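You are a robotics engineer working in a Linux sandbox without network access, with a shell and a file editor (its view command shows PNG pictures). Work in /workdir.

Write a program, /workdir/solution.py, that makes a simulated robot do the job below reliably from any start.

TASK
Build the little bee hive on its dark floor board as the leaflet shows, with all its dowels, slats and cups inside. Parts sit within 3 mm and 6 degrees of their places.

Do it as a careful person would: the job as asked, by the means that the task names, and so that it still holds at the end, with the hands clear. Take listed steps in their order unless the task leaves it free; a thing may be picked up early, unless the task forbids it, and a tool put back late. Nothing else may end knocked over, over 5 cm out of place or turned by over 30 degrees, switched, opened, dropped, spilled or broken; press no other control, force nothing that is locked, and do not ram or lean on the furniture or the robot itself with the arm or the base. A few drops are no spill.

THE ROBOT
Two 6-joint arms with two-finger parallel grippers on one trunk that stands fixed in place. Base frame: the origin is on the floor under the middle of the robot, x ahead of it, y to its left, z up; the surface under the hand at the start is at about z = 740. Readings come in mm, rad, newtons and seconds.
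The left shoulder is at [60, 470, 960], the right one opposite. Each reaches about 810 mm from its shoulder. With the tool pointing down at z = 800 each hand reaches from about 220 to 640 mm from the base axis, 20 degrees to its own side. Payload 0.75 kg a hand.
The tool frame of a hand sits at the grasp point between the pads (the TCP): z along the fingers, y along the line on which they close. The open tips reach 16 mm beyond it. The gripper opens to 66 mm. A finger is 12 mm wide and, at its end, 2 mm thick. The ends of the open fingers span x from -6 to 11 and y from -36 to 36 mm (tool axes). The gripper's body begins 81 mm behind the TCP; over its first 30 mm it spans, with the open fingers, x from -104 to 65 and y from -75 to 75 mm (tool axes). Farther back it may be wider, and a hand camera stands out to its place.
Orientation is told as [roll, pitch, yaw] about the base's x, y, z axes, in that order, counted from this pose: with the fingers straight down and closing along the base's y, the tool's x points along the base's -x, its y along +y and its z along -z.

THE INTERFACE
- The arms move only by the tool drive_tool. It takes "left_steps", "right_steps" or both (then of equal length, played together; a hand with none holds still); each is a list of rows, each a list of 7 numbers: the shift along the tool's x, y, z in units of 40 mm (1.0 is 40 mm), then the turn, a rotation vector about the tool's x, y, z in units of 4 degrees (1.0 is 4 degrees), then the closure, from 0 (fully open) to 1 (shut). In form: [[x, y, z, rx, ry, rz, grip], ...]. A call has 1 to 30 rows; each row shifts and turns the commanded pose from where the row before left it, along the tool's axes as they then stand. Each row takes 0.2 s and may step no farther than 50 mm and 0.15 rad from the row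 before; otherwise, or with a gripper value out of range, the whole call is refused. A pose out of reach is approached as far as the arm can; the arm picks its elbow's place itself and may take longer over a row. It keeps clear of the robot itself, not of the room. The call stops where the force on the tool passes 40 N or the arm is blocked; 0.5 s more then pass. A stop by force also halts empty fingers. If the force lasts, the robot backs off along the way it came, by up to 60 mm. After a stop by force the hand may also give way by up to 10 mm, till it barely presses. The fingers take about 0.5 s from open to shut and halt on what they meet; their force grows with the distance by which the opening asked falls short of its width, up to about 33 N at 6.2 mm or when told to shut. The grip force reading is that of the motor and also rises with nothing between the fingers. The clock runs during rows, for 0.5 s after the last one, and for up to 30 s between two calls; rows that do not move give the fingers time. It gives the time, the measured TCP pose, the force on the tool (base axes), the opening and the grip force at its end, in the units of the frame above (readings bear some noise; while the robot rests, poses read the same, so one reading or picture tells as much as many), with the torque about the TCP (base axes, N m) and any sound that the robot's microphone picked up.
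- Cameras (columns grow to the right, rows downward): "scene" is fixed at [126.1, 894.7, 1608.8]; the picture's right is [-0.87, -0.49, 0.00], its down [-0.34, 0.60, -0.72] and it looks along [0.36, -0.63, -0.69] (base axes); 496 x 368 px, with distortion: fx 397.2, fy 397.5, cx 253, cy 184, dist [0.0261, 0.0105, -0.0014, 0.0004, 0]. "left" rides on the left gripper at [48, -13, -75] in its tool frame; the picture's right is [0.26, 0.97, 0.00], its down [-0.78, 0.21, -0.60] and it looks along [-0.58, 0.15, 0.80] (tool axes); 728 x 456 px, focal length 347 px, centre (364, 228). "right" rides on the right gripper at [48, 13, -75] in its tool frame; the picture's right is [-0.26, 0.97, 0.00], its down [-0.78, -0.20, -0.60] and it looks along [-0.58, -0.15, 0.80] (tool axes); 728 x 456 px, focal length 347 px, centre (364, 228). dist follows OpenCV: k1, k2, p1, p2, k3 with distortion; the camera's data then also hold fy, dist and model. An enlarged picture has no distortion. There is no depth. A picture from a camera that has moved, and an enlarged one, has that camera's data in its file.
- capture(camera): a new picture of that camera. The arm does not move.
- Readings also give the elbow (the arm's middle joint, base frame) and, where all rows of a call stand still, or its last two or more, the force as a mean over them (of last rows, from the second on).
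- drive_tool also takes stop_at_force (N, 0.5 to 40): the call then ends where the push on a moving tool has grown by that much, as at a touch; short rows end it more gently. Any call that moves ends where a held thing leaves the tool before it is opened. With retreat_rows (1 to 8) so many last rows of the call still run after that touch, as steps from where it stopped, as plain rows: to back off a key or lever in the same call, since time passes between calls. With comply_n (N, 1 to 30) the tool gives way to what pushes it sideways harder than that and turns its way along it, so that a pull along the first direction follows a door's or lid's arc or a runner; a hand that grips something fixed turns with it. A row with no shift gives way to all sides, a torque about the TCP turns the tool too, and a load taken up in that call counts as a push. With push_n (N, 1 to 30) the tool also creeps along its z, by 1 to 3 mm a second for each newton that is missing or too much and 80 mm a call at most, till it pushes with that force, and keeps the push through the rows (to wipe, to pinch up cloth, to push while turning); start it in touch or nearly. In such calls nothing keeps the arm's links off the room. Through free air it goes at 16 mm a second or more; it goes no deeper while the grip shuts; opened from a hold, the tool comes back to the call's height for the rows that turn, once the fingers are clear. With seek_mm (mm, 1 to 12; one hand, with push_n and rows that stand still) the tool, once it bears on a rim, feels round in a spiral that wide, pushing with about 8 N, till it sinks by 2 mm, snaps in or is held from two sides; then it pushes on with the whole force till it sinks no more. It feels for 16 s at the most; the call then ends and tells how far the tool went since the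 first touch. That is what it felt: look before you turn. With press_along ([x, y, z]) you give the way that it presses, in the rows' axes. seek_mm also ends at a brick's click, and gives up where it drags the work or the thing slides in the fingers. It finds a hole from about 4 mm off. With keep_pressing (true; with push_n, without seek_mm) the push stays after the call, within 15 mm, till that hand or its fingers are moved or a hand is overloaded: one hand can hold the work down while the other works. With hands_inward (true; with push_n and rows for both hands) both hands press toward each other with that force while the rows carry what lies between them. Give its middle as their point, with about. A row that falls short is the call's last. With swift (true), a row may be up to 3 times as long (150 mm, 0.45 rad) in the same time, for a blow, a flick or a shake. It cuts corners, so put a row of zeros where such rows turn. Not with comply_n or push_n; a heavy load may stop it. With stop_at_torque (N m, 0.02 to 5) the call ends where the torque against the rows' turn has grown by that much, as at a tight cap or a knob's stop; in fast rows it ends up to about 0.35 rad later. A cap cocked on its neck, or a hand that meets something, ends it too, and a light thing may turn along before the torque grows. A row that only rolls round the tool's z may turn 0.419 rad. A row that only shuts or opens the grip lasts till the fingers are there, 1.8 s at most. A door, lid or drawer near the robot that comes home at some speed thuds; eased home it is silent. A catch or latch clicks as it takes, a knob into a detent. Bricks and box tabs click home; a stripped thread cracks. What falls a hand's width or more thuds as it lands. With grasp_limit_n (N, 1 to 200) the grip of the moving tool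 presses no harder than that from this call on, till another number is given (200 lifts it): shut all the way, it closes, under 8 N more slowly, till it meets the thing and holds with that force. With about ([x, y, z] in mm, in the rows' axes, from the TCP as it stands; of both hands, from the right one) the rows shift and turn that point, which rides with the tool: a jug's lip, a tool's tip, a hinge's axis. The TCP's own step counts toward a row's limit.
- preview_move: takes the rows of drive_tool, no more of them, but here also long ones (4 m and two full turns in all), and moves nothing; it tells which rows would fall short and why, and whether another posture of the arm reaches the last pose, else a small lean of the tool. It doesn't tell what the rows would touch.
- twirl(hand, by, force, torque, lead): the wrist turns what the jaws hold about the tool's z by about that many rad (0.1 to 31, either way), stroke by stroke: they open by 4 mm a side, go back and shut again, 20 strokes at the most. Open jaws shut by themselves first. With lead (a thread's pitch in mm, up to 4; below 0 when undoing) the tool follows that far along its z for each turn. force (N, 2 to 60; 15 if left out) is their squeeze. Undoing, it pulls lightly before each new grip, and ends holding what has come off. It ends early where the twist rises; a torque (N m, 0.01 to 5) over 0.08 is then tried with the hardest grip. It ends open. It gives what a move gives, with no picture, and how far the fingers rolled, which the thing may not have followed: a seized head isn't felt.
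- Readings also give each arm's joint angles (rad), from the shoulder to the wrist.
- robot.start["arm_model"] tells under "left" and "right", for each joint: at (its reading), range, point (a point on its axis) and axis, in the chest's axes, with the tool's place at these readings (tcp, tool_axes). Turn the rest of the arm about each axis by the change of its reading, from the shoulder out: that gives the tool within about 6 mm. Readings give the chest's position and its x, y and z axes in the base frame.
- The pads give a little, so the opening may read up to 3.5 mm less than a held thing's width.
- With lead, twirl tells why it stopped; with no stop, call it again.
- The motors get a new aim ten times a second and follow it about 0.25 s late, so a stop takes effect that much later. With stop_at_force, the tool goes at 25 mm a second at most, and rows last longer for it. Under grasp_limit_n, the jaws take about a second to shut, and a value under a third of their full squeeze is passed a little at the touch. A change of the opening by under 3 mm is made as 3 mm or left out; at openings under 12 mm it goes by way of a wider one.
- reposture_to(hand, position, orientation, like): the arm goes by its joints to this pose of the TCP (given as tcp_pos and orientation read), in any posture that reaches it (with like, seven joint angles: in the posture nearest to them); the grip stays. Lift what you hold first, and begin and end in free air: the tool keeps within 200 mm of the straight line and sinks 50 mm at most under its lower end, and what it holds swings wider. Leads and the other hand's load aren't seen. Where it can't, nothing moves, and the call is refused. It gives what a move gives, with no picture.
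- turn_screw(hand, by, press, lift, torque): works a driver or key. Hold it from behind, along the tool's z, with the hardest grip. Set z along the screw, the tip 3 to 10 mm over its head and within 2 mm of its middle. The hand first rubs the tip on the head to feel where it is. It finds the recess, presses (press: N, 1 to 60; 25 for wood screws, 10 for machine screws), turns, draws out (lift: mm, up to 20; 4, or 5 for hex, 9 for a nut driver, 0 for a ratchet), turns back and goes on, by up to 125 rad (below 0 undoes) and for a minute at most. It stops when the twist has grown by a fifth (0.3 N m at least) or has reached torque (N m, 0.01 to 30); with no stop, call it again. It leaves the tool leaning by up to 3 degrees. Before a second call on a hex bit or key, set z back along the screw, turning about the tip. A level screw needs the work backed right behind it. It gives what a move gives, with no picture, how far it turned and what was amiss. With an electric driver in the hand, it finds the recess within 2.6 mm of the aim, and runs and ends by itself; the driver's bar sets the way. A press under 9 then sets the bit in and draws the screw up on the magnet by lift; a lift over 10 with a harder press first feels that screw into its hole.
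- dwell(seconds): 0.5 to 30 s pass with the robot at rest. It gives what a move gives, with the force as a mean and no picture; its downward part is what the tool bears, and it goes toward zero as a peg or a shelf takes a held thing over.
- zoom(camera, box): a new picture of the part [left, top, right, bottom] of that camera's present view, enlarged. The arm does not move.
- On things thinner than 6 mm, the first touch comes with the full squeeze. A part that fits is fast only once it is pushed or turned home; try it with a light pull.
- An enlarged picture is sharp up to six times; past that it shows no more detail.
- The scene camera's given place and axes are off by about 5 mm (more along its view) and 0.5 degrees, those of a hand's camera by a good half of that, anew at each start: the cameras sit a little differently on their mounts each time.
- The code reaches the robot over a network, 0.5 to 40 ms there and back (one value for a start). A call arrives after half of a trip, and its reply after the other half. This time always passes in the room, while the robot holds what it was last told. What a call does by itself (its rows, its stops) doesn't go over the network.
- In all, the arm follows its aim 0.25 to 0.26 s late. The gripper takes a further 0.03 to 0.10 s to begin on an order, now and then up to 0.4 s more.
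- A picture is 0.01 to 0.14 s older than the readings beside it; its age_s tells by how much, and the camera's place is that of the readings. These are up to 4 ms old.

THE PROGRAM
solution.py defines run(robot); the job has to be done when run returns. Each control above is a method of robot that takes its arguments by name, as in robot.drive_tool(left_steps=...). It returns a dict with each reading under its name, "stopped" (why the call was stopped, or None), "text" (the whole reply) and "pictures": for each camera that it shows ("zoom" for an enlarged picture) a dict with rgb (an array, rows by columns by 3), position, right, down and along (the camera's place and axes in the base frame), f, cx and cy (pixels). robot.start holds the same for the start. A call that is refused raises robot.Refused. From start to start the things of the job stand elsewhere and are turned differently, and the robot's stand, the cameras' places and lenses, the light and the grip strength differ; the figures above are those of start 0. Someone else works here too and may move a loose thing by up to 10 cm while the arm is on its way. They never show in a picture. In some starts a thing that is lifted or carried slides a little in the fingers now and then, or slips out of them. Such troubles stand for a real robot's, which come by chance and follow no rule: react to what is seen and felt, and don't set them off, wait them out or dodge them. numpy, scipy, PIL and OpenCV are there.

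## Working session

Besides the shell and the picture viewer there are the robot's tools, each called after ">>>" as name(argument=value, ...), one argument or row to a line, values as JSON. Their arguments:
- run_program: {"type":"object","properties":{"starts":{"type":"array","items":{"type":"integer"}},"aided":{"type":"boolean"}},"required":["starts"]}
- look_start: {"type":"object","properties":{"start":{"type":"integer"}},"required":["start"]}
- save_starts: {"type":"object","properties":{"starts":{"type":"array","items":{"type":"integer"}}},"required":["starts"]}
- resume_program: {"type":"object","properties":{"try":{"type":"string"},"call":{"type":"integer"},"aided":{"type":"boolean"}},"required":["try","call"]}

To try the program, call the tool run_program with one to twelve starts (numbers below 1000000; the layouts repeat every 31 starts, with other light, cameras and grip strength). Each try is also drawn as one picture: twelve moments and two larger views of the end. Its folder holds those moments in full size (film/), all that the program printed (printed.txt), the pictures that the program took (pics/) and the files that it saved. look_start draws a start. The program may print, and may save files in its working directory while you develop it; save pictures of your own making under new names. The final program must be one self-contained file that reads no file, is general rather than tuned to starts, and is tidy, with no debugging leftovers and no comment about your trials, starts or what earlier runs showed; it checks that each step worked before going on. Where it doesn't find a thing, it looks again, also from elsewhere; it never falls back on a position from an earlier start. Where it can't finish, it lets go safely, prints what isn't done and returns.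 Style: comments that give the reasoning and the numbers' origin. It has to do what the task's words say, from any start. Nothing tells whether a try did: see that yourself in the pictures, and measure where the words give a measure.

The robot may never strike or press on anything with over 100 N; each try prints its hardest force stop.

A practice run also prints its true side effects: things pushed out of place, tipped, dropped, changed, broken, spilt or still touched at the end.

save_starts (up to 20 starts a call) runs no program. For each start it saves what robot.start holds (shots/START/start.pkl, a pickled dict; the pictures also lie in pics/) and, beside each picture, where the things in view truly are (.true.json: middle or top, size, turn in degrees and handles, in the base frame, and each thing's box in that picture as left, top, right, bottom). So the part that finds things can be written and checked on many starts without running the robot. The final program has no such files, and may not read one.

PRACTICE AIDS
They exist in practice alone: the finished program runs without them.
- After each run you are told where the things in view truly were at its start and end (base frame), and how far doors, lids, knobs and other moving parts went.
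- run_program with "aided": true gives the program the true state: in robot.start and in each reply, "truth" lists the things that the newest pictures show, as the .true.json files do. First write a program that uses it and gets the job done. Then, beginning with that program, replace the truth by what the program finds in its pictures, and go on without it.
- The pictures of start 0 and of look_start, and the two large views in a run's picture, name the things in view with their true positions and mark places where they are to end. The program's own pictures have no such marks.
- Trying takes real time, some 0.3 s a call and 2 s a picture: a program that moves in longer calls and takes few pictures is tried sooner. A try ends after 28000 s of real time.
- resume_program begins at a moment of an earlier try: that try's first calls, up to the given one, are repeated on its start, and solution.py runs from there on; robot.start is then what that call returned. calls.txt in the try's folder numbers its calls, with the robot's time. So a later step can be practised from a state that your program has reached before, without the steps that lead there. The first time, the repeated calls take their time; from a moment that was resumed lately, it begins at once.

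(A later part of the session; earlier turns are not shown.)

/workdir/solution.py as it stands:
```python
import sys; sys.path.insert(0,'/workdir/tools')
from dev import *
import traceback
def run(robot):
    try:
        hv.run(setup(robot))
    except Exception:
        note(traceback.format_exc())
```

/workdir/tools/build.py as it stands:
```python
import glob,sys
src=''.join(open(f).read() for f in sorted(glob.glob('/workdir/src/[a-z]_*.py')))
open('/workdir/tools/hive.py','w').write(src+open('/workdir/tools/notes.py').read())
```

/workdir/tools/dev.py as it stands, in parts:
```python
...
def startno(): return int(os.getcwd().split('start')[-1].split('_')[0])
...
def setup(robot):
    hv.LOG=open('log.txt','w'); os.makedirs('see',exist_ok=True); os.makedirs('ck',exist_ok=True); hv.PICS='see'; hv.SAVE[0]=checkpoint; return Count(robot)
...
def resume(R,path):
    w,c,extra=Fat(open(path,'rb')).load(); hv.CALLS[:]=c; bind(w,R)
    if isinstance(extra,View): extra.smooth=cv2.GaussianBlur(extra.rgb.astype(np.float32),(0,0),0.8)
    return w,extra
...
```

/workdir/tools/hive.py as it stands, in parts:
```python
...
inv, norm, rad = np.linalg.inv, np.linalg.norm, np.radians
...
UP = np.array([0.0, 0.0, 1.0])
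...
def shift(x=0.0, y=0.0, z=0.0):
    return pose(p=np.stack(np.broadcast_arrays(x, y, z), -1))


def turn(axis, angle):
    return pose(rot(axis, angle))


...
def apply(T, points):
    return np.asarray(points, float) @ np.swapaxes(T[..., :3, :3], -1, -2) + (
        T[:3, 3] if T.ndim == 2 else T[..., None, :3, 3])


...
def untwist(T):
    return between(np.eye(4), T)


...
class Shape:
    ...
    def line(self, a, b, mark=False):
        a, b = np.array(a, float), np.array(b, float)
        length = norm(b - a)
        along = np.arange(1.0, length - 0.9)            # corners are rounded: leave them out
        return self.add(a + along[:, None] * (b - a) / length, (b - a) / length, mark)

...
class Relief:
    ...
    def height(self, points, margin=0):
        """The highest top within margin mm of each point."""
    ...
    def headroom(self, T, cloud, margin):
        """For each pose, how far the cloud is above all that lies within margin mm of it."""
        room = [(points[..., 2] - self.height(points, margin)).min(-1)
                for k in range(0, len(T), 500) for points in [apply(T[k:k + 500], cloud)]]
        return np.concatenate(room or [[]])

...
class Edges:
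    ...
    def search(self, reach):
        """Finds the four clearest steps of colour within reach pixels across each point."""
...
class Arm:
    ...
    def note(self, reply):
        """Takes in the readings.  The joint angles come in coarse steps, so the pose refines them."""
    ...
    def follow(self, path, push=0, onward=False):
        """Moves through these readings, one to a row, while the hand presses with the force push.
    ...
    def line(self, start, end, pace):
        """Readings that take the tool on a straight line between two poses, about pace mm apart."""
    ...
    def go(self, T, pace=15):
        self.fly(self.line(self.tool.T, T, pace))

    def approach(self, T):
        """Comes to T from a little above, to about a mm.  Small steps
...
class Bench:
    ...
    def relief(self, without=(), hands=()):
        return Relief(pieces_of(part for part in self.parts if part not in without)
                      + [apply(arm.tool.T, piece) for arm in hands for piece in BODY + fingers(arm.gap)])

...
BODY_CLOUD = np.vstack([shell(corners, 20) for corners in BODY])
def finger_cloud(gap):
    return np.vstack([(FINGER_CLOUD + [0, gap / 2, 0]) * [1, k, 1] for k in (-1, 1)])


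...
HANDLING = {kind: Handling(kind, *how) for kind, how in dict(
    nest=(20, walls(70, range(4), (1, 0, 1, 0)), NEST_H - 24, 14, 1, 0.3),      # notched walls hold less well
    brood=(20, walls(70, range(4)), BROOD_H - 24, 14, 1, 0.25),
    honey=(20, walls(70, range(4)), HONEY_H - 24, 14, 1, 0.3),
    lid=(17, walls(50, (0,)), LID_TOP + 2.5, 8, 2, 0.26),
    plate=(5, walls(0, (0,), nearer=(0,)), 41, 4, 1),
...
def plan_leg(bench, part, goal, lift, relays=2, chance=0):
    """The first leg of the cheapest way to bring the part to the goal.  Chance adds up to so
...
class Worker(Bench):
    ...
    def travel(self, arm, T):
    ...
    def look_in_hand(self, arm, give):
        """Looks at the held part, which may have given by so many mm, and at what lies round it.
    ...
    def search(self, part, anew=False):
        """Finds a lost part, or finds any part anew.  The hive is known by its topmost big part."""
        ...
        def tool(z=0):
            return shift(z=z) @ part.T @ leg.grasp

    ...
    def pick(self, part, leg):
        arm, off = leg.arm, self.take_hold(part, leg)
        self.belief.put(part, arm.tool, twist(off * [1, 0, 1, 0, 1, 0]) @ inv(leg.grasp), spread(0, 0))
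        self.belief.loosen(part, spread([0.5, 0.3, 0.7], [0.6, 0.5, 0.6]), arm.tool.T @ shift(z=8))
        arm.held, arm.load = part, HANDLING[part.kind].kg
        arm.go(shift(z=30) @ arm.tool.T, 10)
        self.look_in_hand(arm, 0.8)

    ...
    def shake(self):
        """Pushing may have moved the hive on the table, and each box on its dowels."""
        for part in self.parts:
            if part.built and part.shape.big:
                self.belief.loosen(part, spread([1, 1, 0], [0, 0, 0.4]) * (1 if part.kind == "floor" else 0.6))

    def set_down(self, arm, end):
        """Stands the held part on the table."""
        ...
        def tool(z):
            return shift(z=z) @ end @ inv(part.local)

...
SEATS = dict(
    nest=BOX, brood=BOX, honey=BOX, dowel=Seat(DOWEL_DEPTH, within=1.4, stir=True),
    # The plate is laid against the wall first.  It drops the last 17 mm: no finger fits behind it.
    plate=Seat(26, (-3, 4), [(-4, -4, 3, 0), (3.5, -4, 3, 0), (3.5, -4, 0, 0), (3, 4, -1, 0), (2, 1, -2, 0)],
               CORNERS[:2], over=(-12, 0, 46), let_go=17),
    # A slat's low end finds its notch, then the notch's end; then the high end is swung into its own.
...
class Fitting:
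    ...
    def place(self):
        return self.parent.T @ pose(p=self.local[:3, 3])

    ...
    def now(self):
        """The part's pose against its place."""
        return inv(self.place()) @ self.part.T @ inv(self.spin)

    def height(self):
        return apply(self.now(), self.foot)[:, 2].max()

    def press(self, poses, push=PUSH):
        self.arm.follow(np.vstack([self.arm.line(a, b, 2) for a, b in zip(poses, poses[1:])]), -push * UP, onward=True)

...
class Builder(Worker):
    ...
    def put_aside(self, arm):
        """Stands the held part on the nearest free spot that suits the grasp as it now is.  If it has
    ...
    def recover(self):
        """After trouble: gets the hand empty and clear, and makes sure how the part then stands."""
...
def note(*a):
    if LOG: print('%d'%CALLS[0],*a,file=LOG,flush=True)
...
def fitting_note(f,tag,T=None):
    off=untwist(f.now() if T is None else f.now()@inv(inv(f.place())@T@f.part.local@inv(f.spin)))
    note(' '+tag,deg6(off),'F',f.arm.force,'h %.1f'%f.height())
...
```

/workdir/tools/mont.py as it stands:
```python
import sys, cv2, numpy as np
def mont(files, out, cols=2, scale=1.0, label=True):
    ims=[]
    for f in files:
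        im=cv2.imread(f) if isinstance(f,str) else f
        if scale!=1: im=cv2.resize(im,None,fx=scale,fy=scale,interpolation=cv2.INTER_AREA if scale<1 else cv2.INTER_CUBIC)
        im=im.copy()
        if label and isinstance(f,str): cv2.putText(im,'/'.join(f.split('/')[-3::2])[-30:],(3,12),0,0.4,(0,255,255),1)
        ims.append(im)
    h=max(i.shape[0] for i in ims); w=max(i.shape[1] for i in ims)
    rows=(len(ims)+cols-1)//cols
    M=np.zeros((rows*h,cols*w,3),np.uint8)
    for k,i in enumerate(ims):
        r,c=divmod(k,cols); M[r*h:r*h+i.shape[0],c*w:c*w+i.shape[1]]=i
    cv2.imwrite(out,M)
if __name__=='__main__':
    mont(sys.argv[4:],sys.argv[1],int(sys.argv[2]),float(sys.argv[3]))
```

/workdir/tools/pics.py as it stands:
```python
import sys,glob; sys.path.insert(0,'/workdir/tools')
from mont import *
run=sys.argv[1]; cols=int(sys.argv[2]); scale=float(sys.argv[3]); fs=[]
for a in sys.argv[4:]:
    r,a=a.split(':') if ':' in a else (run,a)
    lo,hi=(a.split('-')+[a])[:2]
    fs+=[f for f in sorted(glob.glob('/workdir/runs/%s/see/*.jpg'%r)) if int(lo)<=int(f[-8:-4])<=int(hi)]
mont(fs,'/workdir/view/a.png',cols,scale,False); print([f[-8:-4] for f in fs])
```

```bash
cd /workdir && cat > tools/fit.py <<'E'
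import sys,glob,re
want=sys.argv[1]; most=int(sys.argv[2])
num=lambda s:[float(x) for x in re.findall(r'-?\d+\.\d+',s)]
for pat in sys.argv[3:]:
  for f in sorted(glob.glob('/workdir/runs/%s/log.txt'%pat)):
    kind=None;n=0;out=''
    for l in open(f):
        w=l.split()
        if len(w)<2: continue
        if w[1]=='LEG': kind=w[2]; n=0; head='%s %s %s t%s'%(f.split('/')[-2].replace('_start','/'),w[0],w[3][0],w[6])
        if kind!=want: continue
        if w[1]=='rim': v=num(l); out=' rim %4.1f %4.1f %4.1f'%tuple(v[:3])
        if w[1]=='swept': v=num(l); out+=' | sw %4.1f %4.1f %4.1f (%3.0f %3.0f %4.1f)'%tuple(v[:6])
        if w[1]=='in': v=num(l); out+=' | in %4.1f %4.1f %4.1f'%tuple(v[:3])
        if w[1]=='stirred': out+='*'
        if w[1]=='home':
            v=num(l); n+=1
            if n<=most: print('%-18s'%(head if n==1 else ''),out,'| home %4.1f %4.1f %4.1f (%3.0f %3.0f %4.1f) h%.1f'%(*v[:6],v[-1]))
E
python3 tools/fit.py slat 2 '029_start[3456]*' | head -48; python3 tools/fit.py slat 1 '020_start1*' | head -12
```

```text
029/35 189 r t35    rim  1.2 -0.8  0.3 | sw -1.9  0.7  5.6 ( 10   2  0.3) | in -2.4  0.5  5.2 | home -2.5  0.4  4.3 (  1   2  0.8) h7.0
                    rim  0.8 -0.4  0.3 | sw -2.2 -1.4  3.3 ( 10  -2 -0.4) | in -2.4 -2.4 -0.5 | home  1.6 -0.2 -0.5 ( -0  -1  0.3) h0.6
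029/35 237 r t35    rim -0.2  0.0 -0.9 | sw -1.7 -0.7  4.2 ( 10   3  0.4) | in -1.5 -1.0  3.4 | home -1.3  0.4  3.5 (  1   2  0.5) h6.5
                    rim  0.0 -0.3 -2.5 | sw -2.0 -1.0  5.3 ( 10  -2 -0.3) | in -1.7 -1.1  1.6 | home  0.3 -0.1 -0.6 (  0  -0  0.1) h-0.1
029/35 269 r t-20   rim -1.3  0.3 -0.6 | sw -1.7  0.7  3.6 ( 10   2  0.5) | in -2.1 -0.1  3.1 | home -2.8  0.0  3.9 (  0   3  0.1) h7.9
                    rim -0.1 -0.1 -0.2 | sw -2.5 -0.6  4.6 ( 10  -2 -0.2) | in -2.5 -1.0  1.3 | home -1.0  0.1 -0.6 (  0  -0 -0.0) h-0.1
029/41 231 l t20    rim  0.1 -0.9 -1.1 | sw -0.4  1.0  3.9 (-10   2 -0.7) | in -0.1  2.1  3.8 | home  1.3  0.5 -0.9 (  0   0 -0.1) h-0.8
029/41 312 l t20    rim  0.6 -1.3 -0.3 | sw  0.0  0.2  2.5 (-10   2 -0.5) | in -1.2  1.1  3.1 | home -0.2  0.2  2.7 ( -0   3 -0.3) h6.0
                    rim  0.4 -1.5 -1.0 | sw -2.1  1.2  6.3 (-10  -2  0.1) | in -2.0  1.3  1.1 | home  1.0  0.5 -1.6 ( -0  -0  0.2) h-1.3
029/41 361 l t35    rim  0.7  0.6 -3.2 | sw -2.8 -1.1  3.9 (-10   3 -0.4) | in -2.9  0.5  3.2 | home -4.4 -0.5  3.4 ( -0   3 -0.1) h7.3
                    rim -0.1  0.1 -0.3 | sw -2.8  0.9  4.6 (-10  -2  0.3) | in -2.5  0.8  1.2 | home  2.3  0.2 -0.9 (  0  -0  0.2) h-0.6
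029/42 172 r t41    rim  0.8 -0.2 -0.5 | sw -2.5 -0.5  4.2 ( 10   3  0.4) | in -1.5 -0.7  4.9 | home -1.2 -0.1  3.6 (  0   2  0.6) h6.6
                    rim  0.8 -0.2 -0.6 | sw -0.8 -3.2  4.3 ( 10  -2 -0.2) | in -0.6 -2.7  1.1 | home  1.9 -0.2 -0.8 ( -0  -0 -0.0) h-0.2
029/42 206 r t35    rim  1.4 -0.1  1.4 | sw -0.9 -1.2  3.6 ( 10   2  0.2) | in -1.0 -2.1  3.6 | home -1.7 -0.1  3.2 (  0   3  0.5) h7.1
                    rim  0.6 -0.0  2.3 | sw -1.2 -1.6  4.6 ( 10  -2 -0.4) | in -1.4 -1.9  0.6 | home  0.5 -0.7 -0.8 ( -0  -0  0.2) h-0.6
029/42 238 r t20    rim -1.5 -0.9 -1.4 | sw -0.7 -0.6  6.0 ( 10   2  0.1) | in -0.7 -0.8  5.2 | home -1.2  0.2  1.4 ( -0   1 -0.3) h2.4
029/45 212 l t20    rim -1.0 -1.0 -1.2 | sw -2.3  1.0  5.2 (-10   3 -0.2) | in -0.9  1.4  3.2 | home  0.7 -0.0 -0.4 ( -0   0 -0.1) h-0.2
029/45 259 l t28    rim  1.6  1.0  1.2 | sw -2.5  1.3  3.2 ( -9   2 -0.3) | in -1.9  1.4  2.7 | home -0.5 -0.4  2.9 ( -0   3 -0.2) h6.2
                    rim  0.3  0.7 -0.7 | sw -1.7  1.2  6.0 (-10  -2  0.1) | in -1.6  2.0  2.0 | home  1.1 -0.1 -0.1 ( -0   1  0.2) h0.8
029/45 294 r t41    rim -0.3  0.1 -0.2 | sw  0.0 -4.0  5.9 ( 10  -2 -0.6) | in  0.9 -3.6  1.1 | home  1.6 -0.2 -0.5 ( -0   0  0.2) h-0.3
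029/46 173 r t41    rim  0.4  0.5  0.8 | sw -2.4  0.2  5.1 ( 10   3  0.4) | in -0.8  0.2  5.0 | home -0.4  0.4  3.8 (  1   3  0.3) h7.1
                    rim -0.8  0.1 -0.1 | sw -1.9 -3.2  2.3 ( 10  -1 -0.5) | in -1.0 -1.9  0.5 | home  2.6 -0.0 -0.6 ( -0  -0  0.0) h-0.3
029/46 205 r t35    rim  0.8  0.6 -2.2 | sw -2.1 -0.9  3.8 ( 10   3  0.4) | in -1.5 -1.0  3.2 | home -2.1  0.0  3.4 (  0   3  0.4) h7.0
                    rim -0.8 -0.4  1.0 | sw -1.5 -0.8  4.4 ( 10  -2 -0.3) | in -1.8 -1.6  1.7 | home  0.2 -0.4 -0.8 (  0  -0 -0.0) h-0.2
029/46 237 r t-20   rim -0.7  0.4 -0.3 | sw -1.5  0.0  2.3 ( 10   3  0.3) | in -0.9 -0.7  1.2 | home -0.4  0.0 -0.9 ( -0   1  0.2) h0.0
029/50 174 l t35    rim  0.1 -0.6  0.5 | sw -2.1  0.2  4.8 (-10   2 -0.3) | in -2.1  1.0  4.4 | home -0.4 -0.3  3.6 ( -0   3  0.1) h7.3
                    rim -0.1  0.9  0.3 | sw  0.0 -0.0  4.7 ( 10   3  0.3) | in -1.1  0.2  4.5 | home -1.2  0.5  3.6 ( -0   3  0.2) h7.7
029/50 231 l t28    rim -0.6  0.7 -1.3 | sw -0.4 -0.1  4.7 (-10   2 -0.5) | in -1.3  0.6  3.9 | home -1.0 -0.5  3.8 (  0   4 -0.1) h8.2
                    rim  1.0 -0.0 -0.2 | sw -0.4  1.5  7.3 (-10  -2  0.6) | in -0.6  1.6  2.8 | home  1.0  0.3 -0.2 (  0   0  0.2) h0.4
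029/50 265 r t41    rim  0.2 -0.9 -2.6 | sw -2.9  1.1  6.6 ( 10   3  0.4) | in -1.6  1.1  8.0 | home -1.9  0.8  7.6 (  0   1  0.2) h8.7
                    rim -0.2 -0.1 -1.7 | sw  0.1 -4.1  4.7 ( 10  -2 -0.7) | in  0.7 -3.2  1.5 | home  0.8  0.1 -0.5 ( -0  -0  0.1) h-0.3
029/62 184 l t28    rim  0.1 -0.7 -0.7 | sw -1.8  0.7  3.6 (-10   2 -0.5) | in -2.6  1.6  2.6 | home -1.0 -0.1  2.9 (  0   3 -0.2) h6.4
                    rim  1.5  0.1 -0.3 | sw -0.3  0.1  2.5 ( 10   2  0.1) | in -1.8  0.2 -0.4 | home  0.2  0.8 -1.6 (  0   0 -0.2) h-1.5
029/62 226 l t35    rim  0.4  0.5 -1.6 | sw -1.0  0.5  3.5 (-10   3 -0.2) | in -1.5  1.2  3.1 | home -0.9 -0.1  3.2 (  0   4  0.1) h7.5
                    rim  0.9  0.7  0.6 | sw  0.3  0.8  1.8 ( 10   2  0.2) | in -1.3  1.2 -0.9 | home  0.0  0.7 -1.3 (  0   1  0.5) h-0.6
029/62 279 l t10    rim -0.0 -0.5  0.7 | sw -0.0  0.4  4.4 (-10   2 -0.5) | in -1.2  1.0  4.2 | home -1.5  0.7  3.5 (  0   2 -0.1) h6.4
                    rim -1.2  0.1 -0.5 | sw -0.5  1.1  6.5 (-10  -2  0.0) | in  0.2  1.4  2.8 | home  0.7  0.8 -0.9 (  0  -0  0.2) h-0.5
029/65 193 l t20    rim -1.1 -0.3 -3.0 | sw -1.6 -0.7  5.8 (-10   2 -0.5) | in -1.4 -0.1  5.0 | home -0.5 -0.2  4.1 (  0   2 -0.4) h7.1
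                    rim -0.2  0.6 -1.2 | sw -1.3  1.1  5.8 (-10  -2  0.4) | in -1.7  1.8  3.1 | home  0.3  0.2 -0.4 (  0  -0 -0.2) h0.2
029/65 227 r t46    rim -1.1 -1.1 -2.2 | sw -1.8 -1.0  4.5 ( 10   3  0.1) | in -0.9 -1.1  4.5 | home -0.7 -0.1  3.4 (  0   4 -0.1) h8.4
                    rim  0.3 -0.2  2.1 | sw -1.0 -4.5  4.2 ( 10  -1 -0.6) | in -0.5 -4.4  0.8 | home  1.5 -0.4 -0.8 ( -0   0 -0.4) h-0.3
029/65 261 r t35    rim -1.4 -0.7 -3.1 | sw -0.8  0.2  4.5 ( 10   2  0.4) | in -0.6  0.3  4.0 | home -1.3 -0.0  3.8 (  0   2  0.0) h6.7
                    rim -0.5  0.5  0.7 | sw -0.2 -1.8  4.5 ( 10  -2 -0.7) | in -0.1 -2.0  1.9 | home  0.5 -0.2 -0.4 (  0  -1  0.3) h0.5
029/69 206 l t20    rim -1.2 -0.3  0.4 | sw -2.8 -1.1  6.4 (-10   2 -0.5) | in -2.1 -0.7  4.8 | home -1.8 -0.6  5.3 (  0   3 -0.1) h9.3
                    rim -0.7 -0.2  0.0 | sw  0.4  0.1  4.1 ( 10   3  0.4) | in -1.2  0.3  1.2 | home -0.2 -0.0  1.3 (  0   1  0.1) h2.2
029/69 241 l t35    rim  0.9  0.4  0.2 | sw -1.6  1.1  4.5 (-10   3 -0.3) | in -1.5  2.2  4.3 | home  0.5  0.2 -1.5 ( -0   1  0.2) h-0.5
029/69 266 r t41    rim  1.3 -1.0 -0.8 | sw -1.2 -2.4  3.8 ( 10  -2 -0.3) | in -1.2 -2.5  1.3 | home  1.1 -0.3 -0.2 ( -0  -0  0.2) h0.4
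020/12 176 l t10    rim -0.3 -0.1  0.2 | sw -0.6  0.1  6.0 (-10   2 -0.6) | in -1.0  0.5  4.3 | home -0.1 -0.0  0.2 (  0   0 -0.2) h0.6
020/12 220 l t10    rim -0.9 -0.3  1.3 | sw -1.3 -0.2  5.7 (-10   2 -0.7) | in -1.1  0.4  4.9 | home -1.1 -0.1  5.0 (  0   3 -0.3) h8.3
020/12 271 l t10    rim -0.5 -0.0 -0.1 | sw -0.2  1.7  4.9 (-10  -2  0.4) | in -0.2  2.1  0.8 | home  0.5  0.5 -1.0 (  0  -1  0.1) h0.0
020/13 215 l t20    rim  0.4 -0.8  0.1 | sw -1.6 -0.1  4.9 ( 10  -2 -0.2) | in -2.0  0.4  1.1 | home  1.2 -0.5  0.6 (  0   0  0.0) h1.2
020/13 242 r t35    rim -0.4 -0.1 -0.2 | sw -1.0 -1.6  2.3 ( 10   2  0.3) | in -1.2 -2.4 -0.1 | home  0.9  0.1 -0.8 (  0  -1  0.5) h0.5
020/13 267 r t28    rim  0.7  1.0  1.5 | sw -0.5 -1.5  5.7 ( 10  -2 -0.4) | in -0.7 -1.7  1.9 | home -0.0 -0.8 -0.9 ( -0  -1  0.4) h0.1
020/14 211 l t20    rim -0.9 -1.2 -0.1 | sw -2.2  1.6  4.1 (-10  -2  0.2) | in -1.5  2.1  1.7 | home  2.0 -0.2 -1.5 ( -0  -0 -0.3) h-0.9
020/14 259 l t28    rim -0.2 -1.4 -0.7 | sw -0.9  1.1  5.1 (-10  -2  0.5) | in -1.1  2.2  2.2 | home  0.5 -0.4 -0.3 (  0  -0  0.2) h-0.0
020/14 287 r t46    rim -0.5  0.4 -0.5 | sw -4.3  1.1  6.3 ( 10   2  0.3) | in -3.6  0.4  7.0 | home -4.6  0.9  4.9 (  0   4 -0.2) h9.3
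020/16 189 l t20    rim  1.3  0.3 -0.3 | sw -1.3  1.4  2.9 ( 10  -2  0.2) | in -1.9  0.8 -1.4 | home  1.2  0.8 -1.4 (  0   0  0.4) h-0.8
020/16 237 l t28    rim  1.4 -0.5  0.2 | sw  0.2  0.9  6.1 (-10  -2  0.3) | in  0.1  1.7  2.9 | home  1.0  0.5 -0.4 (  0   0  0.1) h0.2
020/16 264 r t41    rim -0.1 -0.8  0.3 | sw -0.1 -4.3  4.8 ( 10  -2 -0.6) | in  0.0 -3.9  0.6 | home  0.9 -0.1  0.0 ( -0  -0 -0.2) h0.1
```

```bash
cd /workdir && python3 tools/fit.py cup 1 '029*' '027*' | head -42; diff <(sed -n '/^class Seat/,/^def dowels/p' old/src020/j_job.py) <(sed -n '/^class Seat/,/^def dowels/p' src/j_job.py) | head -40
```

```text
029/35 538 r t35    rim  1.1 -0.4  0.7 | sw -2.8  0.3  5.7 (  5   6  0.1) | in -0.5 -0.8  4.3 | home -3.4 -1.3  4.6 ( -2  12  0.0) h7.5
029/35 617 r t35    rim  0.8 -0.5 -1.4 | sw -0.5  0.5  3.9 (  5   5 -0.2) | in  0.5 -0.3  3.6 | home -4.5 -1.3  4.3 ( -3  16 -0.2) h8.0
029/35 698 r t28    rim -0.7  0.0 -3.0 | sw -0.2  2.4  2.0 (  5   5 -0.2) | in -0.1  0.5  3.9 | home -0.5 -1.0  4.0 ( -4   4  0.1) h5.3
029/35 783 r t28    rim -1.0  0.8 -1.9 | sw -3.1  3.4  4.5 (  5   5 -0.1) | in -2.8  2.1  5.3** | home  1.2  0.6 -0.6 (  0  -0  0.1) h-0.5
029/35 809 r t28    rim  0.3 -0.9  0.1 | sw -0.5 -0.5  3.8 ( -5  -5 -0.3) | in -0.9 -0.0 -0.2 | home -0.6  0.4 -0.4 ( -0   0  0.2) h-0.3
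029/42 493 l t20    rim -0.6 -1.1 -2.3 | sw -0.7  0.3  4.6 ( -5   5 -0.1) | in -1.0  1.0 -0.3 | home -0.4 -0.1 -0.3 (  1  -0 -0.2) h-0.1
029/42 520 r t28    rim  1.0  0.8  0.3 | sw  1.9 -3.0  5.7 ( -6  -5 -0.5) | in -2.2 -1.5 -0.5 | home -1.0  0.1 -0.4 ( -1   0  0.6) h-0.2
029/45 561 l t28    rim  1.1 -0.1  0.9 | sw  0.2  1.8  4.3 (  6  -5  0.2) | in  0.3 -0.4  4.9* | home -0.8  3.2  3.6 ( 15  -0 -0.4) h7.2
029/45 645 l t28    rim  1.4  1.7 -0.6 | sw -0.7  0.5  4.2 (  5  -5  0.4) | in -0.3 -0.8  5.0* | home -1.2  2.2  2.7 ( 16   0 -0.2) h6.7
029/45 728 l t28    rim  0.4  2.0 -2.0 | sw  0.6  0.1  0.7 (  6   5 -0.1) | in -0.9 -0.4 -0.6 | home -0.7 -0.4 -0.6 (  0  -0 -0.2) h-0.6
029/45 770 l t28    rim -0.4 -0.7  0.5 | sw -0.9 -0.1  3.8 ( -5   5 -0.2) | in -0.7  0.3  2.3 | home -0.4  0.5  2.2 (  2   0  0.3) h2.8
029/46 466 r t28    rim  0.5 -0.5 -2.0 | sw -2.1  1.3  4.8 (  5   6  0.1) | in -0.8  0.5  5.3* | home  1.2 -0.3  0.8 ( -3   3 -0.3) h1.9
029/46 491 r t28    rim  0.6  0.0 -0.2 | sw  1.5 -4.0  6.0 ( -6  -5 -0.3) | in -0.6 -0.4  1.5 | home -0.3  1.7  0.1 ( -0  -0  0.5) h0.2
029/50 503 l t35    rim -0.0 -0.7 -0.2 | sw  0.6 -0.5  1.0 (  6   5 -0.4) | in -0.8  0.2 -0.5 | home -1.2 -1.4 -0.7 ( -0   0 -0.1) h-0.6
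029/50 545 l t28    rim -0.3 -0.8  0.9 | sw -2.3 -0.8  5.0 ( -5   5 -0.3) | in -1.0 -0.1 -0.6 | home -0.5  0.4  0.1 (  1   0 -0.2) h0.4
029/62 534 l t10    rim -0.3 -0.7 -0.3 | sw  0.8  1.4  2.4 ( -5   5 -0.0) | in -0.1  1.1 -0.5 | home -0.1  1.0 -0.1 (  0   0  0.1) h-0.0
029/62 578 l t10    rim -0.9  1.1 -0.5 | sw -1.4  0.6  1.7 ( -5   6  0.1) | in -1.2  1.4 -1.2 | home  0.7  0.1 -0.4 ( -0  -0  0.1) h-0.3
029/65 522 l t28    rim  1.6  0.7  0.5 | sw  1.5  2.8  4.6 (  6  -5  0.6) | in -0.2 -0.4  5.0* | home -0.6  0.0  0.8 (  6   2 -0.3) h2.2
029/65 569 l t35    rim -0.5 -0.3 -1.4 | sw -2.0  0.6  4.5 ( -5   6  0.1) | in  2.1  0.5  3.1 | home -2.9  1.7  4.5 (  5  22  0.4) h9.6
029/65 660 l t35    rim  0.2  0.4 -2.0 | sw -1.2 -0.4  4.2 ( -4   6  0.1) | in  1.0  2.1  1.1 | home  1.1  1.4  3.6 (  1   2  0.5) h4.2
029/65 747 l t35    rim -0.5  0.2 -1.1 | sw -1.1  0.3  1.9 ( -5   5  0.3) | in -1.4  0.5  3.4 | home -5.8  1.8  5.3 (  5  21  0.2) h10.5
029/65 834 l t28    rim -0.1 -1.1 -0.3 | sw -1.9 -2.7  4.7 ( -5   5 -0.1) | in -0.9 -1.9  4.3 | home -1.8 -0.2  4.9 (  8   9 -0.1) h7.7
029/65 910 l t28    rim -1.0  0.9 -3.2 | sw -2.6  1.0  5.6 ( -5   5  0.3) | in  0.5 -0.2  3.0 | home -2.2  2.4  4.8 ( 12  13  0.1) h8.9
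029/65 999 l t28    rim  0.8 -0.2 -0.2 | sw -1.7 -1.6  5.1 ( -5   6  0.1) | in  0.4 -2.6  4.3 | home -1.3 -0.5  4.9 (  8   8 -0.1) h7.5
029/69 522 l t28    rim  0.8  0.7  1.5 | sw -0.5  4.0  5.5 (  6  -5  0.6) | in -2.0 -0.7 -0.3 | home -0.5 -0.8 -0.2 (  2   0 -0.5) h0.3
029/69 569 l t28    rim -0.4  0.1  0.5 | sw -0.5 -0.2  3.5 ( -5   5 -0.1) | in -0.7  0.9 -0.4 | home  0.0  0.4  0.0 (  1  -0  0.1) h0.2
029/75 502 l t28    rim -1.5  0.8 -2.7 | sw  0.3 -0.4  2.9 (  6   5 -0.6) | in -0.9 -0.4 -1.0 | home -0.4 -1.6 -0.9 ( -0  -0 -0.0) h-0.9
029/75 528 r t28    rim  1.0 -0.6 -1.3 | sw  2.3 -3.6  5.4 ( -6  -5 -0.6) | in -0.2 -1.2  4.9** | home  1.6 -1.1  4.5 ( -3  -0 -0.6) h5.2
029/78 745 l t28    rim  0.1  1.2  1.3 | sw  1.3  4.3  5.7 (  6  -5  0.5) | in  1.0  0.6  5.8* | home -0.5 -1.4 -0.5 (  1  -0 -0.1) h-0.1
029/78 807 l t28    rim  0.3 -1.4  0.6 | sw -3.3 -2.6  5.2 ( -5   5 -0.2) | in -2.7 -2.4  5.9** | home  0.6 -0.3  0.3 (  3   0  0.1) h1.0
029/79 494 l t28    rim -0.0 -0.0  0.4 | sw -0.3  0.0  2.5 (  5   5 -0.4) | in -1.2  0.1 -0.8 | home -0.9 -0.4 -0.5 (  0   0  0.1) h-0.5
029/79 522 l t28    rim  0.3 -0.7 -0.2 | sw -0.8 -1.2  2.8 ( -5   5 -0.2) | in -0.6 -0.5 -0.6 | home  0.5 -1.0 -0.6 (  0   0 -0.1) h-0.5
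027/32 548 l t10    rim -1.8 -0.8  0.4 | sw -0.2  0.0  2.6 ( -5   5  0.4) | in -1.0  0.1  0.0 | home -0.8  0.1  0.1 (  0   0 -0.0) h0.2
027/32 593 l t10    rim -0.7 -0.9  1.1 | sw -1.0  0.2  2.5 ( -5   6  0.0) | in -1.7  0.6 -0.3 | home  0.8 -0.1  0.2 (  2   0  0.0) h0.6
027/37 471 l t28    rim -0.0  0.7  0.1 | sw -0.4 -0.1  3.4 (  6   5 -0.5) | in -1.5  0.2 -0.2 | home -0.4 -0.8 -0.6 (  1  -0  0.2) h-0.4
027/37 514 l t20    rim -0.5 -0.3 -0.2 | sw -0.0 -0.3  2.9 ( -5   5 -0.1) | in  0.4 -0.1  0.9 | home  1.3 -1.0 -0.7 ( -0   0 -0.4) h-0.7
027/40 580 l t35    rim -0.5 -0.2  1.4 | sw  0.4 -0.5  4.1 (  6   5 -0.4) | in -0.9  0.1 -0.2 | home -0.7 -0.8 -0.4 (  1  -0 -0.0) h-0.1
027/40 625 l t10    rim -0.5  1.7 -2.3 | sw -0.9  0.2  1.3 ( -5   5 -0.0) | in -1.3  0.9 -0.2 | home -0.3  0.7  0.6 (  4   1 -0.1) h1.6
027/49 511 l t28    rim  0.6  1.2 -1.4 | sw -0.4  0.1  0.4 (  6   5 -0.3) | in -1.2  0.0 -0.8 | home -0.9 -0.6 -0.8 ( -0  -0 -0.1) h-0.8
027/49 574 l t10    rim  0.3  0.5  1.4 | sw  0.2  0.5  0.6 ( -5   5  0.1) | in  0.0  0.7 -0.6 | home  0.6  0.3  0.0 (  0   0  0.1) h0.1
7c7,9
<     and a turn in degrees.  Each way can be mirrored in x and y.
---
>     and a turn in degrees.  Each way can be mirrored in x and y.  The part is looked at from over,
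>     starts within so many mm of its aim, and is let go let_go mm above its place.  With stir, one
>     that still stands on the rim is led round in circles.
10,11c12,15
<     def __init__(self, depth, lean=(0, 0), moves=((0, 0, 0, 0),), mirrors=(), over=None, let_go=0, within=2.2, stir=False):
<         self.depth, self.over, self.let_go, self.within, self.stir = depth, over or (0, 0, depth + 20), let_go, within, stir
---
>     def __init__(self, depth, lean=(0, 0), moves=((0, 0, 0, 0),), mirrors=((1, 1),), over=None, let_go=0, within=2.2,
>                  stir=False):
>         self.depth, self.let_go, self.within, self.stir = depth, let_go, within, stir
>         self.over = over or (0, 0, depth + 20)
13c17
<                      for x, y in mirrors or [(1, 1)]]
---
>                      for x, y in mirrors]
25,27c29,31
<     slat=Seat(9, (2, 10), [(-4.5, -4.5, 0, 0), (-4.5, 2, -2, 1.2), (3.5, 0, -4, 1.4), (2, 2.5, -5, -1.4), (1, 1, -5, -0.3)],
<               CORNERS),
<     cup=Seat(5, (5, 5), [(-2.2, -2.2, 0, 0), (2.5, 2.5, -1, 0), (1, 1, -2, 0)], CORNERS, over=(0, 0, 52), stir=True),
---
>     slat=Seat(9, (2, 10), [(-4.5, -4.5, 0, 0), (-4.5, 2, -2, 1.2), (3.5, 0, -4, 1.4), (2, 2.5, -5, -1.4),
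>                            (1, 1, -5, -0.3)], CORNERS),
>     cup=Seat(7, (5, 5), [(-2.2, -2.2, 0, 0), (2.5, 2.5, -1, 0), (1, 1, -2, 0)], CORNERS, over=(0, 0, 52), stir=True),
```

```bash
cd /workdir && awk '$1>=569 && $1<=700' runs/029_start65/log.txt | grep -vE " see |travel|confirm" | cut -c1-120 | head -34; awk '$1>=660 && $1<=700' runs/029_start65/log.txt | grep -vE " see |travel|confirm" | cut -c1-120 | head -24;  python3 tools/pics.py 029_start65 3 0.8 581-590 672-681
```

```text
569 LEG cup left True tilt 35 [366.9 -33.9 740.0] [533.5  -8.0 885.0]
575  near [-0.7  0.6  1.0 -0.2  0.0 -0.1]
577  down [-0.4 -1.8  1.4 -0.4  0.1 -0.2] [-1.3  2.3  1.4]
578  gap 26.9 [ 1.0 -1.1  0.2 -0.2 -0.0 -0.1]
580    slid [-0.3  0.2 -0.9 -0.1 -0.1  0.1]
580 CHECKPOINT picked t=900 cpu=65
582    slid [ 0.2  0.0 -0.2  0.1  0.1 -0.0]
582  ways [30.0 30.0 30.0  1.9]
585    slid [ 0.1 -0.0 -0.1 -0.0  0.0  0.0]
585  rim [-0.5 -0.3 -1.4  0.1  0.2 -0.3] F [-2.1  2.6  0.4] h 12.0
586  swept [-2.0  0.6  4.5 -4.8  5.5  0.1] F [ 3.1 -4.8  1.4] h 6.2
587  in [ 2.1  0.5  3.1 -0.1 -0.1  0.2] F [ 4.0 -3.4  4.1] h 3.1
589   refit cup 89/87
589    slid [-2.2 -0.1  1.1  0.2 22.9 -0.2]
589  home [-2.9  1.7  4.5  5.4 21.5  0.4] F [1.4 0.2 6.0] h 9.6
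593    slid [-0.2 -0.2 -0.0 -0.6  0.1  0.7]
593  rim [-3.5 -3.5 10.4  0.6 -0.9 -0.3] F [-5.5  4.3  8.2] h 23.9
594  rim [-2.0 -5.2 11.4 -0.3 -1.2 -0.5] F [-2.5  1.6  8.2] h 25.1
595  rim [-0.3 -4.7 10.8 -0.3 -1.0 -0.5] F [-3.2  0.6  9.9] h 24.4
596  rim [-0.0 -4.3 10.7 -0.2 -1.0 -0.6] F [-3.0  0.7 10.3] h 24.3
597  rim [ 1.5 -2.8 10.5 -0.1 -1.2 -0.5] F [-3.5  0.1 11.7] h 24.1
598  swept [ 0.4 -2.4 22.8 -5.5 -6.4 -0.9] F [-3.3  4.0 16.5] h 24.8
599  in [ 2.3 -1.2 12.5 -0.6 -0.6 -0.1] F [-2.4  3.3 11.7] h 12.7
600  stirred [ 3.2 -2.2 12.3 -1.1 -0.5 -0.4] F [ 5.0 -5.7  7.6] h 12.6
601  stirred [ 4.1 -0.7 11.9 -1.2 -0.4 -0.1] F [ 8.4 -8.7  7.7] h 12.2
602  stirred [ 4.7  0.3 11.8 -1.4 -0.3  0.2] F [ 7.9 -7.3  5.5] h 12.1
603   refit cup 0/0
603    slid [ 0.0  0.0 -0.0 -0.0 -0.0  0.0]
603  home [ 5.0  0.3 11.6 -1.4 -0.3  0.2] F [ 7.9 -7.3  5.5] h 12.0
607    slid [-0.1  0.2 -0.2  1.1 -0.5 -1.1]
607  rim [-2.2 -6.1  8.4 -2.4 -0.7 -0.7] F [-5.1  3.1 11.5] h 21.4
608  rim [-2.2 -3.6  8.9 -0.7 -0.6 -0.2] F [-5.4  5.7 11.3] h 22.2
609  rim [-2.8 -2.2  8.5 -0.7 -0.4  0.0] F [-7.2  6.6 12.8] h 21.7
610  rim [-1.0 -3.5  9.1 -1.2 -1.1 -0.1] F [-7.7  7.6 14.6] h 22.4
660 score 1.2
660 FOUND cup [   2.1   -3.0    0.0   -0.0   -0.0 -146.5]
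660 LEG cup left True tilt 35 [396.3 -11.3 740.0] [531.9 -11.3 885.3]
664  near [-1.0  1.5 -0.7 -0.3  0.2 -0.0]
666  down [ 0.4  0.4 -0.7 -0.0  0.2  0.4] [-1.7  3.7  2.2]
667  gap 26.9 [ 1.1 -0.4 -0.7 -0.2  0.2  0.4]
669    slid [-0.1  0.2  0.1 -0.2 -0.3  0.2]
669 CHECKPOINT picked t=1070 cpu=69
671    slid [ 0.1 -0.0 -0.2  0.1  0.1 -0.1]
671  ways [30.0 30.0 29.3  1.9]
674    slid [ 0.1 -0.0 -0.1 -0.0  0.1  0.0]
674  rim [ 0.2  0.4 -2.0 -0.0 -0.0  0.1] F [ 0.8 -2.5  0.8] h 11.4
675  swept [-1.2 -0.4  4.2 -4.5  5.6  0.1] F [-3.7  5.2  3.5] h 5.9
676  in [1.0 2.1 1.1 0.1 0.5 0.3] F [ 0.7 -0.2  2.7] h 1.2
678    slid [-1.0 -0.0 -2.2 -0.1  2.2  0.1]
678  home [1.1 1.4 3.6 1.0 2.4 0.5] F [-1.5  3.4  5.4] h 4.2
682   refit cup 78/84
682    slid [-1.5 -0.2  3.1  0.8 19.8 -0.7]
682  rim [-5.6  2.1  1.2  4.3 19.2 -1.3] F [ 0.1 -0.7  1.3] h 14.8
683  rim [-2.3 -4.0 10.2 -0.3 -1.3 -0.8] F [-3.9  0.6  8.5] h 24.0
684  rim [-0.8 -2.3  9.7  0.1 -1.0 -0.4] F [-3.9  1.8  9.0] h 23.3
685  rim [-1.1 -2.3  9.9 -0.2 -1.1 -0.2] F [-5.1  2.3 12.5] h 23.6
686  rim [-0.5 -2.5  9.9 -0.2 -1.2 -0.5] F [-8.3  5.3 15.0] h 23.7
687  swept [ 0.5 -5.4 22.2 -6.5 -5.7 -1.2] F [-3.7  2.8 17.6] h 24.3
['0582', '0585', '0589', '0674', '0678']
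```

View /workdir/view/a.png

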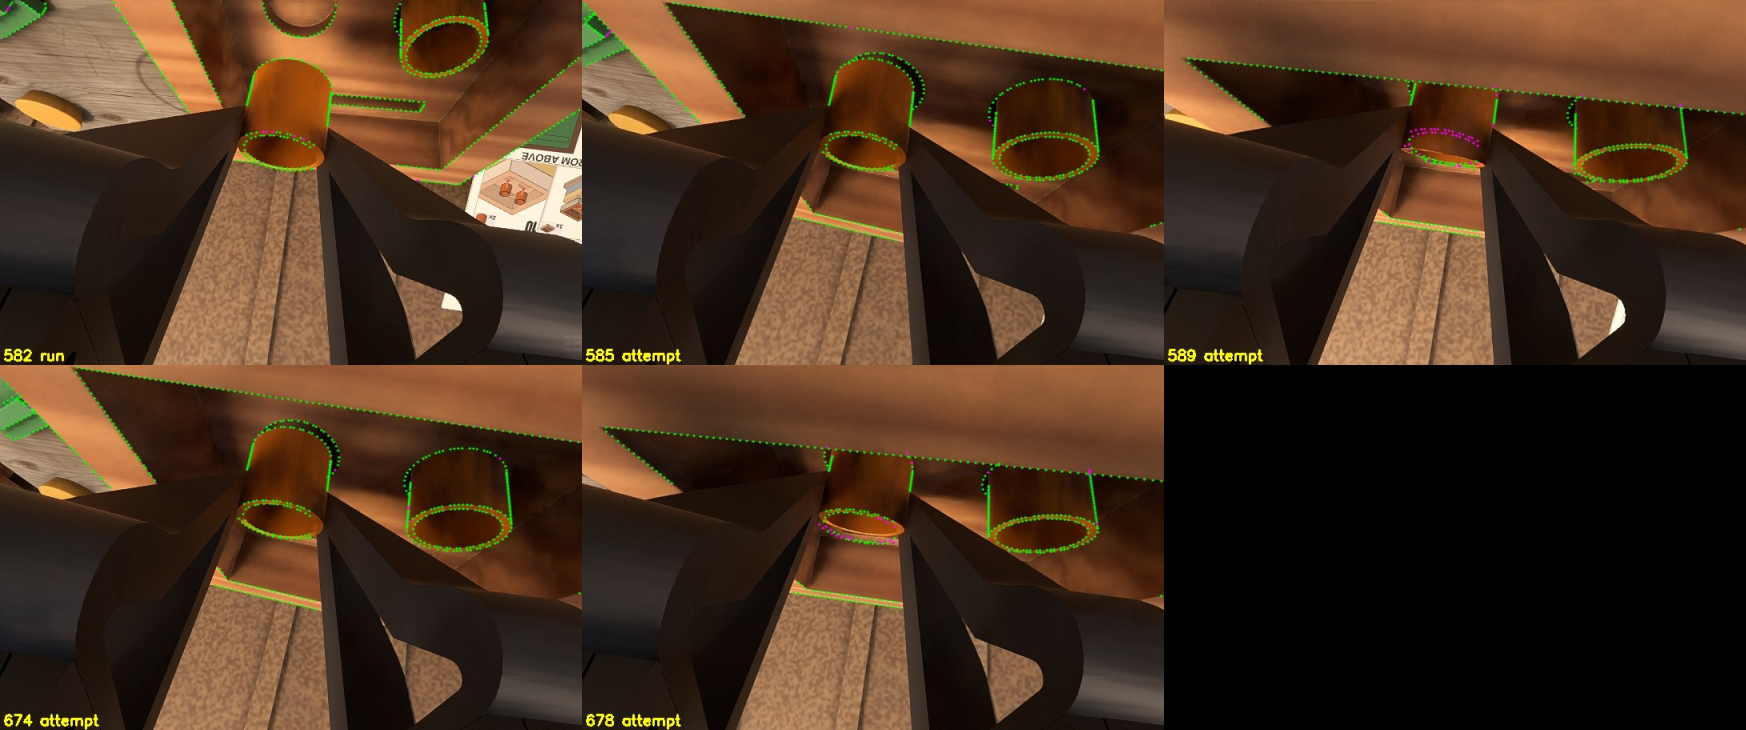

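```bash
cd /workdir && cat tools/sq_dev.py tools/notes.py; ls runs/029_start65/ck | grep -v "^v" | tr '\n' ' '
```

```text
import sys; sys.path.insert(0,'/workdir/tools')
from dev import *
import traceback,glob
def run(robot):
    R=setup(robot); w,_=resume(R,sorted(glob.glob('/workdir/runs/020_start%d/ck/0*.pkl'%startno()))[-1])
    for a in w.arms.values(): a.lag.x[6]=rad(0.16)
    lid,bung=w.all('lid')[0],w.all('bung')[0]
    if lid.local[0,0]<0:
        for p,l in ((lid,lid.local@turn(2,np.pi)),(bung,turn(2,np.pi)@bung.local)): w.belief.put(p,p.parent,l,spread([.7,.7,.1],[.1,.1,.4]))
    try:
        w.square_up()
        w.finish()
    except Exception:
        note(traceback.format_exc()); checkpoint(w,'failed')

import pickle
LOG=None; PICS=None; CALLS=[0,0.]; TAG=['']; MOVES=[]; SAVE=[None]
np.set_printoptions(precision=1,suppress=True,linewidth=190,floatmode='fixed')
def deg6(x): return np.r_[x[:3],np.degrees(x[3:])]
def note(*a):
    if LOG: print('%d'%CALLS[0],*a,file=LOG,flush=True)
def move_note(arm,path,aims,pushes,onward):
    if LOG: pickle.dump(dict(call=CALLS[0],hand=arm.hand,path=np.array(path),aims=np.array(aims),push=pushes,onward=onward,q=arm.q,way=arm.way,learnt=arm.lag.x.copy(),load=arm.load if arm.held else 0,at=apply(arm.held.local,(0,0,20)) if arm.held else None,force=arm.force),open('moves.pkl','ab'))
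def save_note(w,tag,extra=None):
    if SAVE[0]: SAVE[0](w,tag,extra)
def fitting_note(f,tag,T=None):
    off=untwist(f.now() if T is None else f.now()@inv(inv(f.place())@T@f.part.local@inv(f.spin)))
    note(' '+tag,deg6(off),'F',f.arm.force,'h %.1f'%f.height())
def state_note(w,view):
    import sys
    f=sys._getframe(2)
    if f.f_code.co_name=='look_in_hand': f=f.f_back
    TAG[0]=f.f_code.co_name
    if SAVE[0]: SAVE[0](w,None,view)
def picture_note(view,fit,seen):
    note('  see',TAG[0],' '.join('%s%.0f/%d'%(p.kind[:2],100*q,n) for p,(q,n) in seen.items() if n>5))
    if PICS:
        im=view.rgb[:,:,::-1].copy()
        for e in fit.edges if fit else ():
            for (u,v),h in zip(e.uv,e.hits()): cv2.circle(im,(int(u*16),int(v*16)),14,(0,255,0) if h>.4 else (255,0,255),-1,cv2.LINE_AA,4)
        cv2.putText(im,'%d %s'%(CALLS[0],TAG[0]),(4,450),0,.6,(0,255,255),2); cv2.imwrite('%s/%04d.jpg'%(PICS,CALLS[0]),im,[cv2.IMWRITE_JPEG_QUALITY,88])
def checkpoint_note(w,tasks):
    k=len(STEPS)-1-len(tasks)
    if k<0: note('PARTS',' '.join(p.kind for p in w.parts))
    save_note(w,'survey' if k<0 else 'step %d'%k)
    if hasattr(w.robot,'limit'): w.robot.limit=CALLS[0]+500
0070.pkl 0080.pkl 0100.pkl 0111.pkl 0126.pkl 0135.pkl 0150.pkl 0159.pkl 0175.pkl 0186.pkl 0204.pkl 0227.pkl 0237.pkl 0261.pkl 0270.pkl 0293.pkl 0303.pkl 0321.pkl 0331.pkl 0349.pkl 0409.pkl 0427.pkl 0436.pkl 0452.pkl 0461.pkl 0478.pkl 0488.pkl 0505.pkl 0514.pkl 0537.pkl 0553.pkl 0563.pkl 0580.pkl 0669.pkl 0756.pkl 0843.pkl 0922.pkl 1009.pkl 1044.pkl 1157.pkl 1181.pkl 1191.pkl 1208.pkl 
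```

```bash
cd /workdir && grep -n "CHECKPOINT picked" runs/029_start45/log.txt | sed -n '14,19p'; grep "LEG cup" runs/029_start45/log.txt | head -3
cat > tools/cup_dev.py <<'E'
import sys; sys.path.insert(0,'/workdir/tools')
from dev import *
import traceback,glob,itertools
CK={65:580,35:547,45:570}
class X(Fitting):
    push=5; side=0
    def attempt(self, way):
        arm, seat = self.arm, self.seat
        arm.go(self.poses(way, 15)[0])
        for k in range(5):
            arm.approach(self.poses(way, 3)[0])
            if k == 0: self.worker.look_in_hand(arm, 0.2)
            start, corners = self.poses(way, 3)[0], self.foot @ self.spin[:3, :3]
            fitting_note(self, "rim", start)
            miss = apply(self.part.T, corners) - apply(start @ self.part.local, corners)
            if norm(miss[:, :2], axis=1).max() < seat.within: break
        poses=[start,*self.poses(way)]
        d=self.place()[:3,:2]@(way[1][1]-way[1][0])[:2]; d/=norm(d)
        self.press(poses[:2],self.push); fitting_note(self,'down')
        arm.follow(arm.line(poses[1],poses[2],2),-self.push*UP+self.side*d,onward=True); fitting_note(self,'across')
        self.press(poses[2:],self.push)
        fitting_note(self, "swept")
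        inside = self.tool(z=max(seat.depth - 3, seat.let_go))
        self.press([poses[-1], inside],self.push)
        fitting_note(self, "in")
        if self.now()[2, 3] < seat.depth - 1.5:
            self.press([inside, self.tool(z=seat.let_go)],self.push)
        self.worker.shake()
        self.worker.look_in_hand(arm, 1.0)
        fitting_note(self, "home")
        return self.height() < 3.5 and norm(self.now()[:2, 3]) < 3.5
def run(robot):
    R=setup(robot); s=startno(); w,(part,leg,parent,local)=resume(R,'/workdir/runs/029_start%d/ck/%04d.pkl'%(s,CK[s]))
    at=local[:3,3]; seat=SEATS['cup']; rng=np.random.default_rng(s)
    def repick():
        w.put_aside(w.working); w.search(part,anew=True)
        while True:
            leg=plan_leg(w,part,parent.T@shift(*at),seat.over[2]); local=inv(parent.T)@leg.end; w.pick(part,leg)
            if leg.final: return leg,local
            w.set_down(leg.arm,leg.end)
    held0=part.local
    for squeeze in (12,200):
        HANDLING['cup'].squeeze=squeeze
        V=[(rel,p,sd) for rel in (0,90,180,270) for p,sd in ((5,0),(2,0),(2,2.5),(0.5,0))]
        for n,i in enumerate(rng.permutation(len(V))):
          try:
            rel,p,sd=V[i]
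            if norm(untwist(part.local@inv(held0))[3:])>rad(4) or (n==0 and squeeze>12):
                leg,local=repick(); held0=part.local
            arm=leg.arm; f=X(w,arm,parent,local); f.push,f.side=p,sd
            w.travel(arm,f.tool(*seat.over)); w.look_in_hand(arm,.4)
            z=(inv(f.place())@f.tool())[:3,2]; head=np.arctan2(z[1],z[0]); phi=head+rad(rel); u=np.array([np.cos(phi),np.sin(phi)])
            lean=turn(2,phi)@turn(1,rad(7))@turn(2,-phi)
            way=(lean,np.array([[*(k*u),zz,0] for k,zz in ((-3.1,0),(3.5,-1),(1.4,-2))]))
            T=np.array(f.poses(way)); relief=w.relief([part])
            room=min(relief.headroom(T, finger_cloud(arm.gap), 2).min(), relief.headroom(T, BODY_CLOUD, 6).min())
            before=part.local; ok=f.attempt(way); h=f.height()
            arm.go(shift(z=seat.depth+25-f.now()[2,3])@arm.tool.T,8); w.look_in_hand(arm,2)
            note('RESULT sq',squeeze,'rel',rel,'push',p,'side',sd,'ok',ok,'h %.1f'%h,'pivot %.0f'%np.degrees(untwist(part.local@inv(before))[4]),'head %.0f room %.0f gap %.1f'%(np.degrees(head),room,arm.gap),arm.hand)
          except Exception:
            note(traceback.format_exc())
            try: w.recover(); leg,local=(lambda l:(l,inv(parent.T)@l.end))(plan_leg(w,part,parent.T@shift(*at),seat.over[2])); w.pick(part,leg); held0=part.local
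            except Exception: note(traceback.format_exc()); return
E
cp tools/cup_dev.py solution.py; python3 tools/build.py
```

```text
545:471 CHECKPOINT picked t=756 cpu=69
575:496 CHECKPOINT picked t=802 cpu=76
590:513 CHECKPOINT picked t=835 cpu=77
634:553 CHECKPOINT picked t=898 cpu=86
649:573 CHECKPOINT picked t=936 cpu=87
734:655 CHECKPOINT picked t=1101 cpu=91
542 LEG cup right False tilt 10 [ 359.8 -272.7  740.1] [367.4  -9.3 740.0]
561 LEG cup left True tilt 28 [367.6 -11.5 740.0] [542.4  93.1 884.8]
645 LEG cup left True tilt 28 [534.8 229.6 740.0] [540.3  99.5 885.1]
```

>>> resume_program(
  try="029_start65",
  call=580,
  aided=true,
)

```text
start 65: the program ran to its end; ended at 1612 s after 571 calls; force stops 0; side effects: hive cup2 is still touched; picture: runs/030_start65/film.png
truly, at the start (base frame, mm): nest box middle [611.0, 231.0, 770.0], turned -5.0 degrees; brood box middle [569.0, 453.0, 765.0], turned 158.0 degrees; honey box middle [582.0, -189.0, 762.0], turned -94.0 degrees; hive lid middle [626.0, -421.0, 759.0], turned -67.0 degrees; hive dowel middle [327.0, 342.0, 755.0], turned -167.0 degrees; hive dowel middle [357.0, 340.0, 755.0], turned 132.0 degrees; hive dowel middle [413.0, 98.0, 755.0], turned 21.0 degrees; hive dowel middle [425.0, 424.0, 755.0], turned 41.0 degrees; hive dowel middle [336.0, 261.0, 755.0], turned 129.0 degrees; hive dowel middle [311.0, -75.0, 755.0], turned 179.0 degrees; entrance plate middle [410.0, 353.0, 765.0], turned 0.0 degrees; bamboo slat middle [408.0, -149.0, 756.0], turned -105.0 degrees; bamboo slat middle [397.0, -188.0, 756.0], turned -105.0 degrees; bamboo slat middle [386.0, -228.0, 756.0], turned -105.0 degrees; feeder cup middle [461.0, -415.0, 753.0], turned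 97.0 degrees; feeder cup middle [465.0, -319.0, 753.0], turned 55.0 degrees
truly, at the end (base frame, mm): nest box middle [541.0, 20.0, 800.0], turned -90.0 degrees; brood box middle [544.0, 21.0, 855.0], turned -90.0 degrees; honey box middle [543.0, 23.0, 902.0], turned -90.0 degrees; hive lid middle [626.0, -421.0, 759.0], turned -67.0 degrees; entrance plate middle [454.0, 20.0, 799.0], turned -90.0 degrees; feeder cup middle [530.0, 50.0, 898.0], turned -121.0 degrees; feeder cup middle [531.0, -3.0, 930.0], turned 32.0 degrees; vent bung middle [348.0, 436.0, 754.0], turned 59.0 degrees; hive floor middle [540.0, 18.0, 755.0], turned -90.0 degrees; slat rest middle [397.0, -188.0, 746.0], turned -105.0 degrees; dowel block middle [415.0, 225.0, 749.0], turned -90.0 degrees
```

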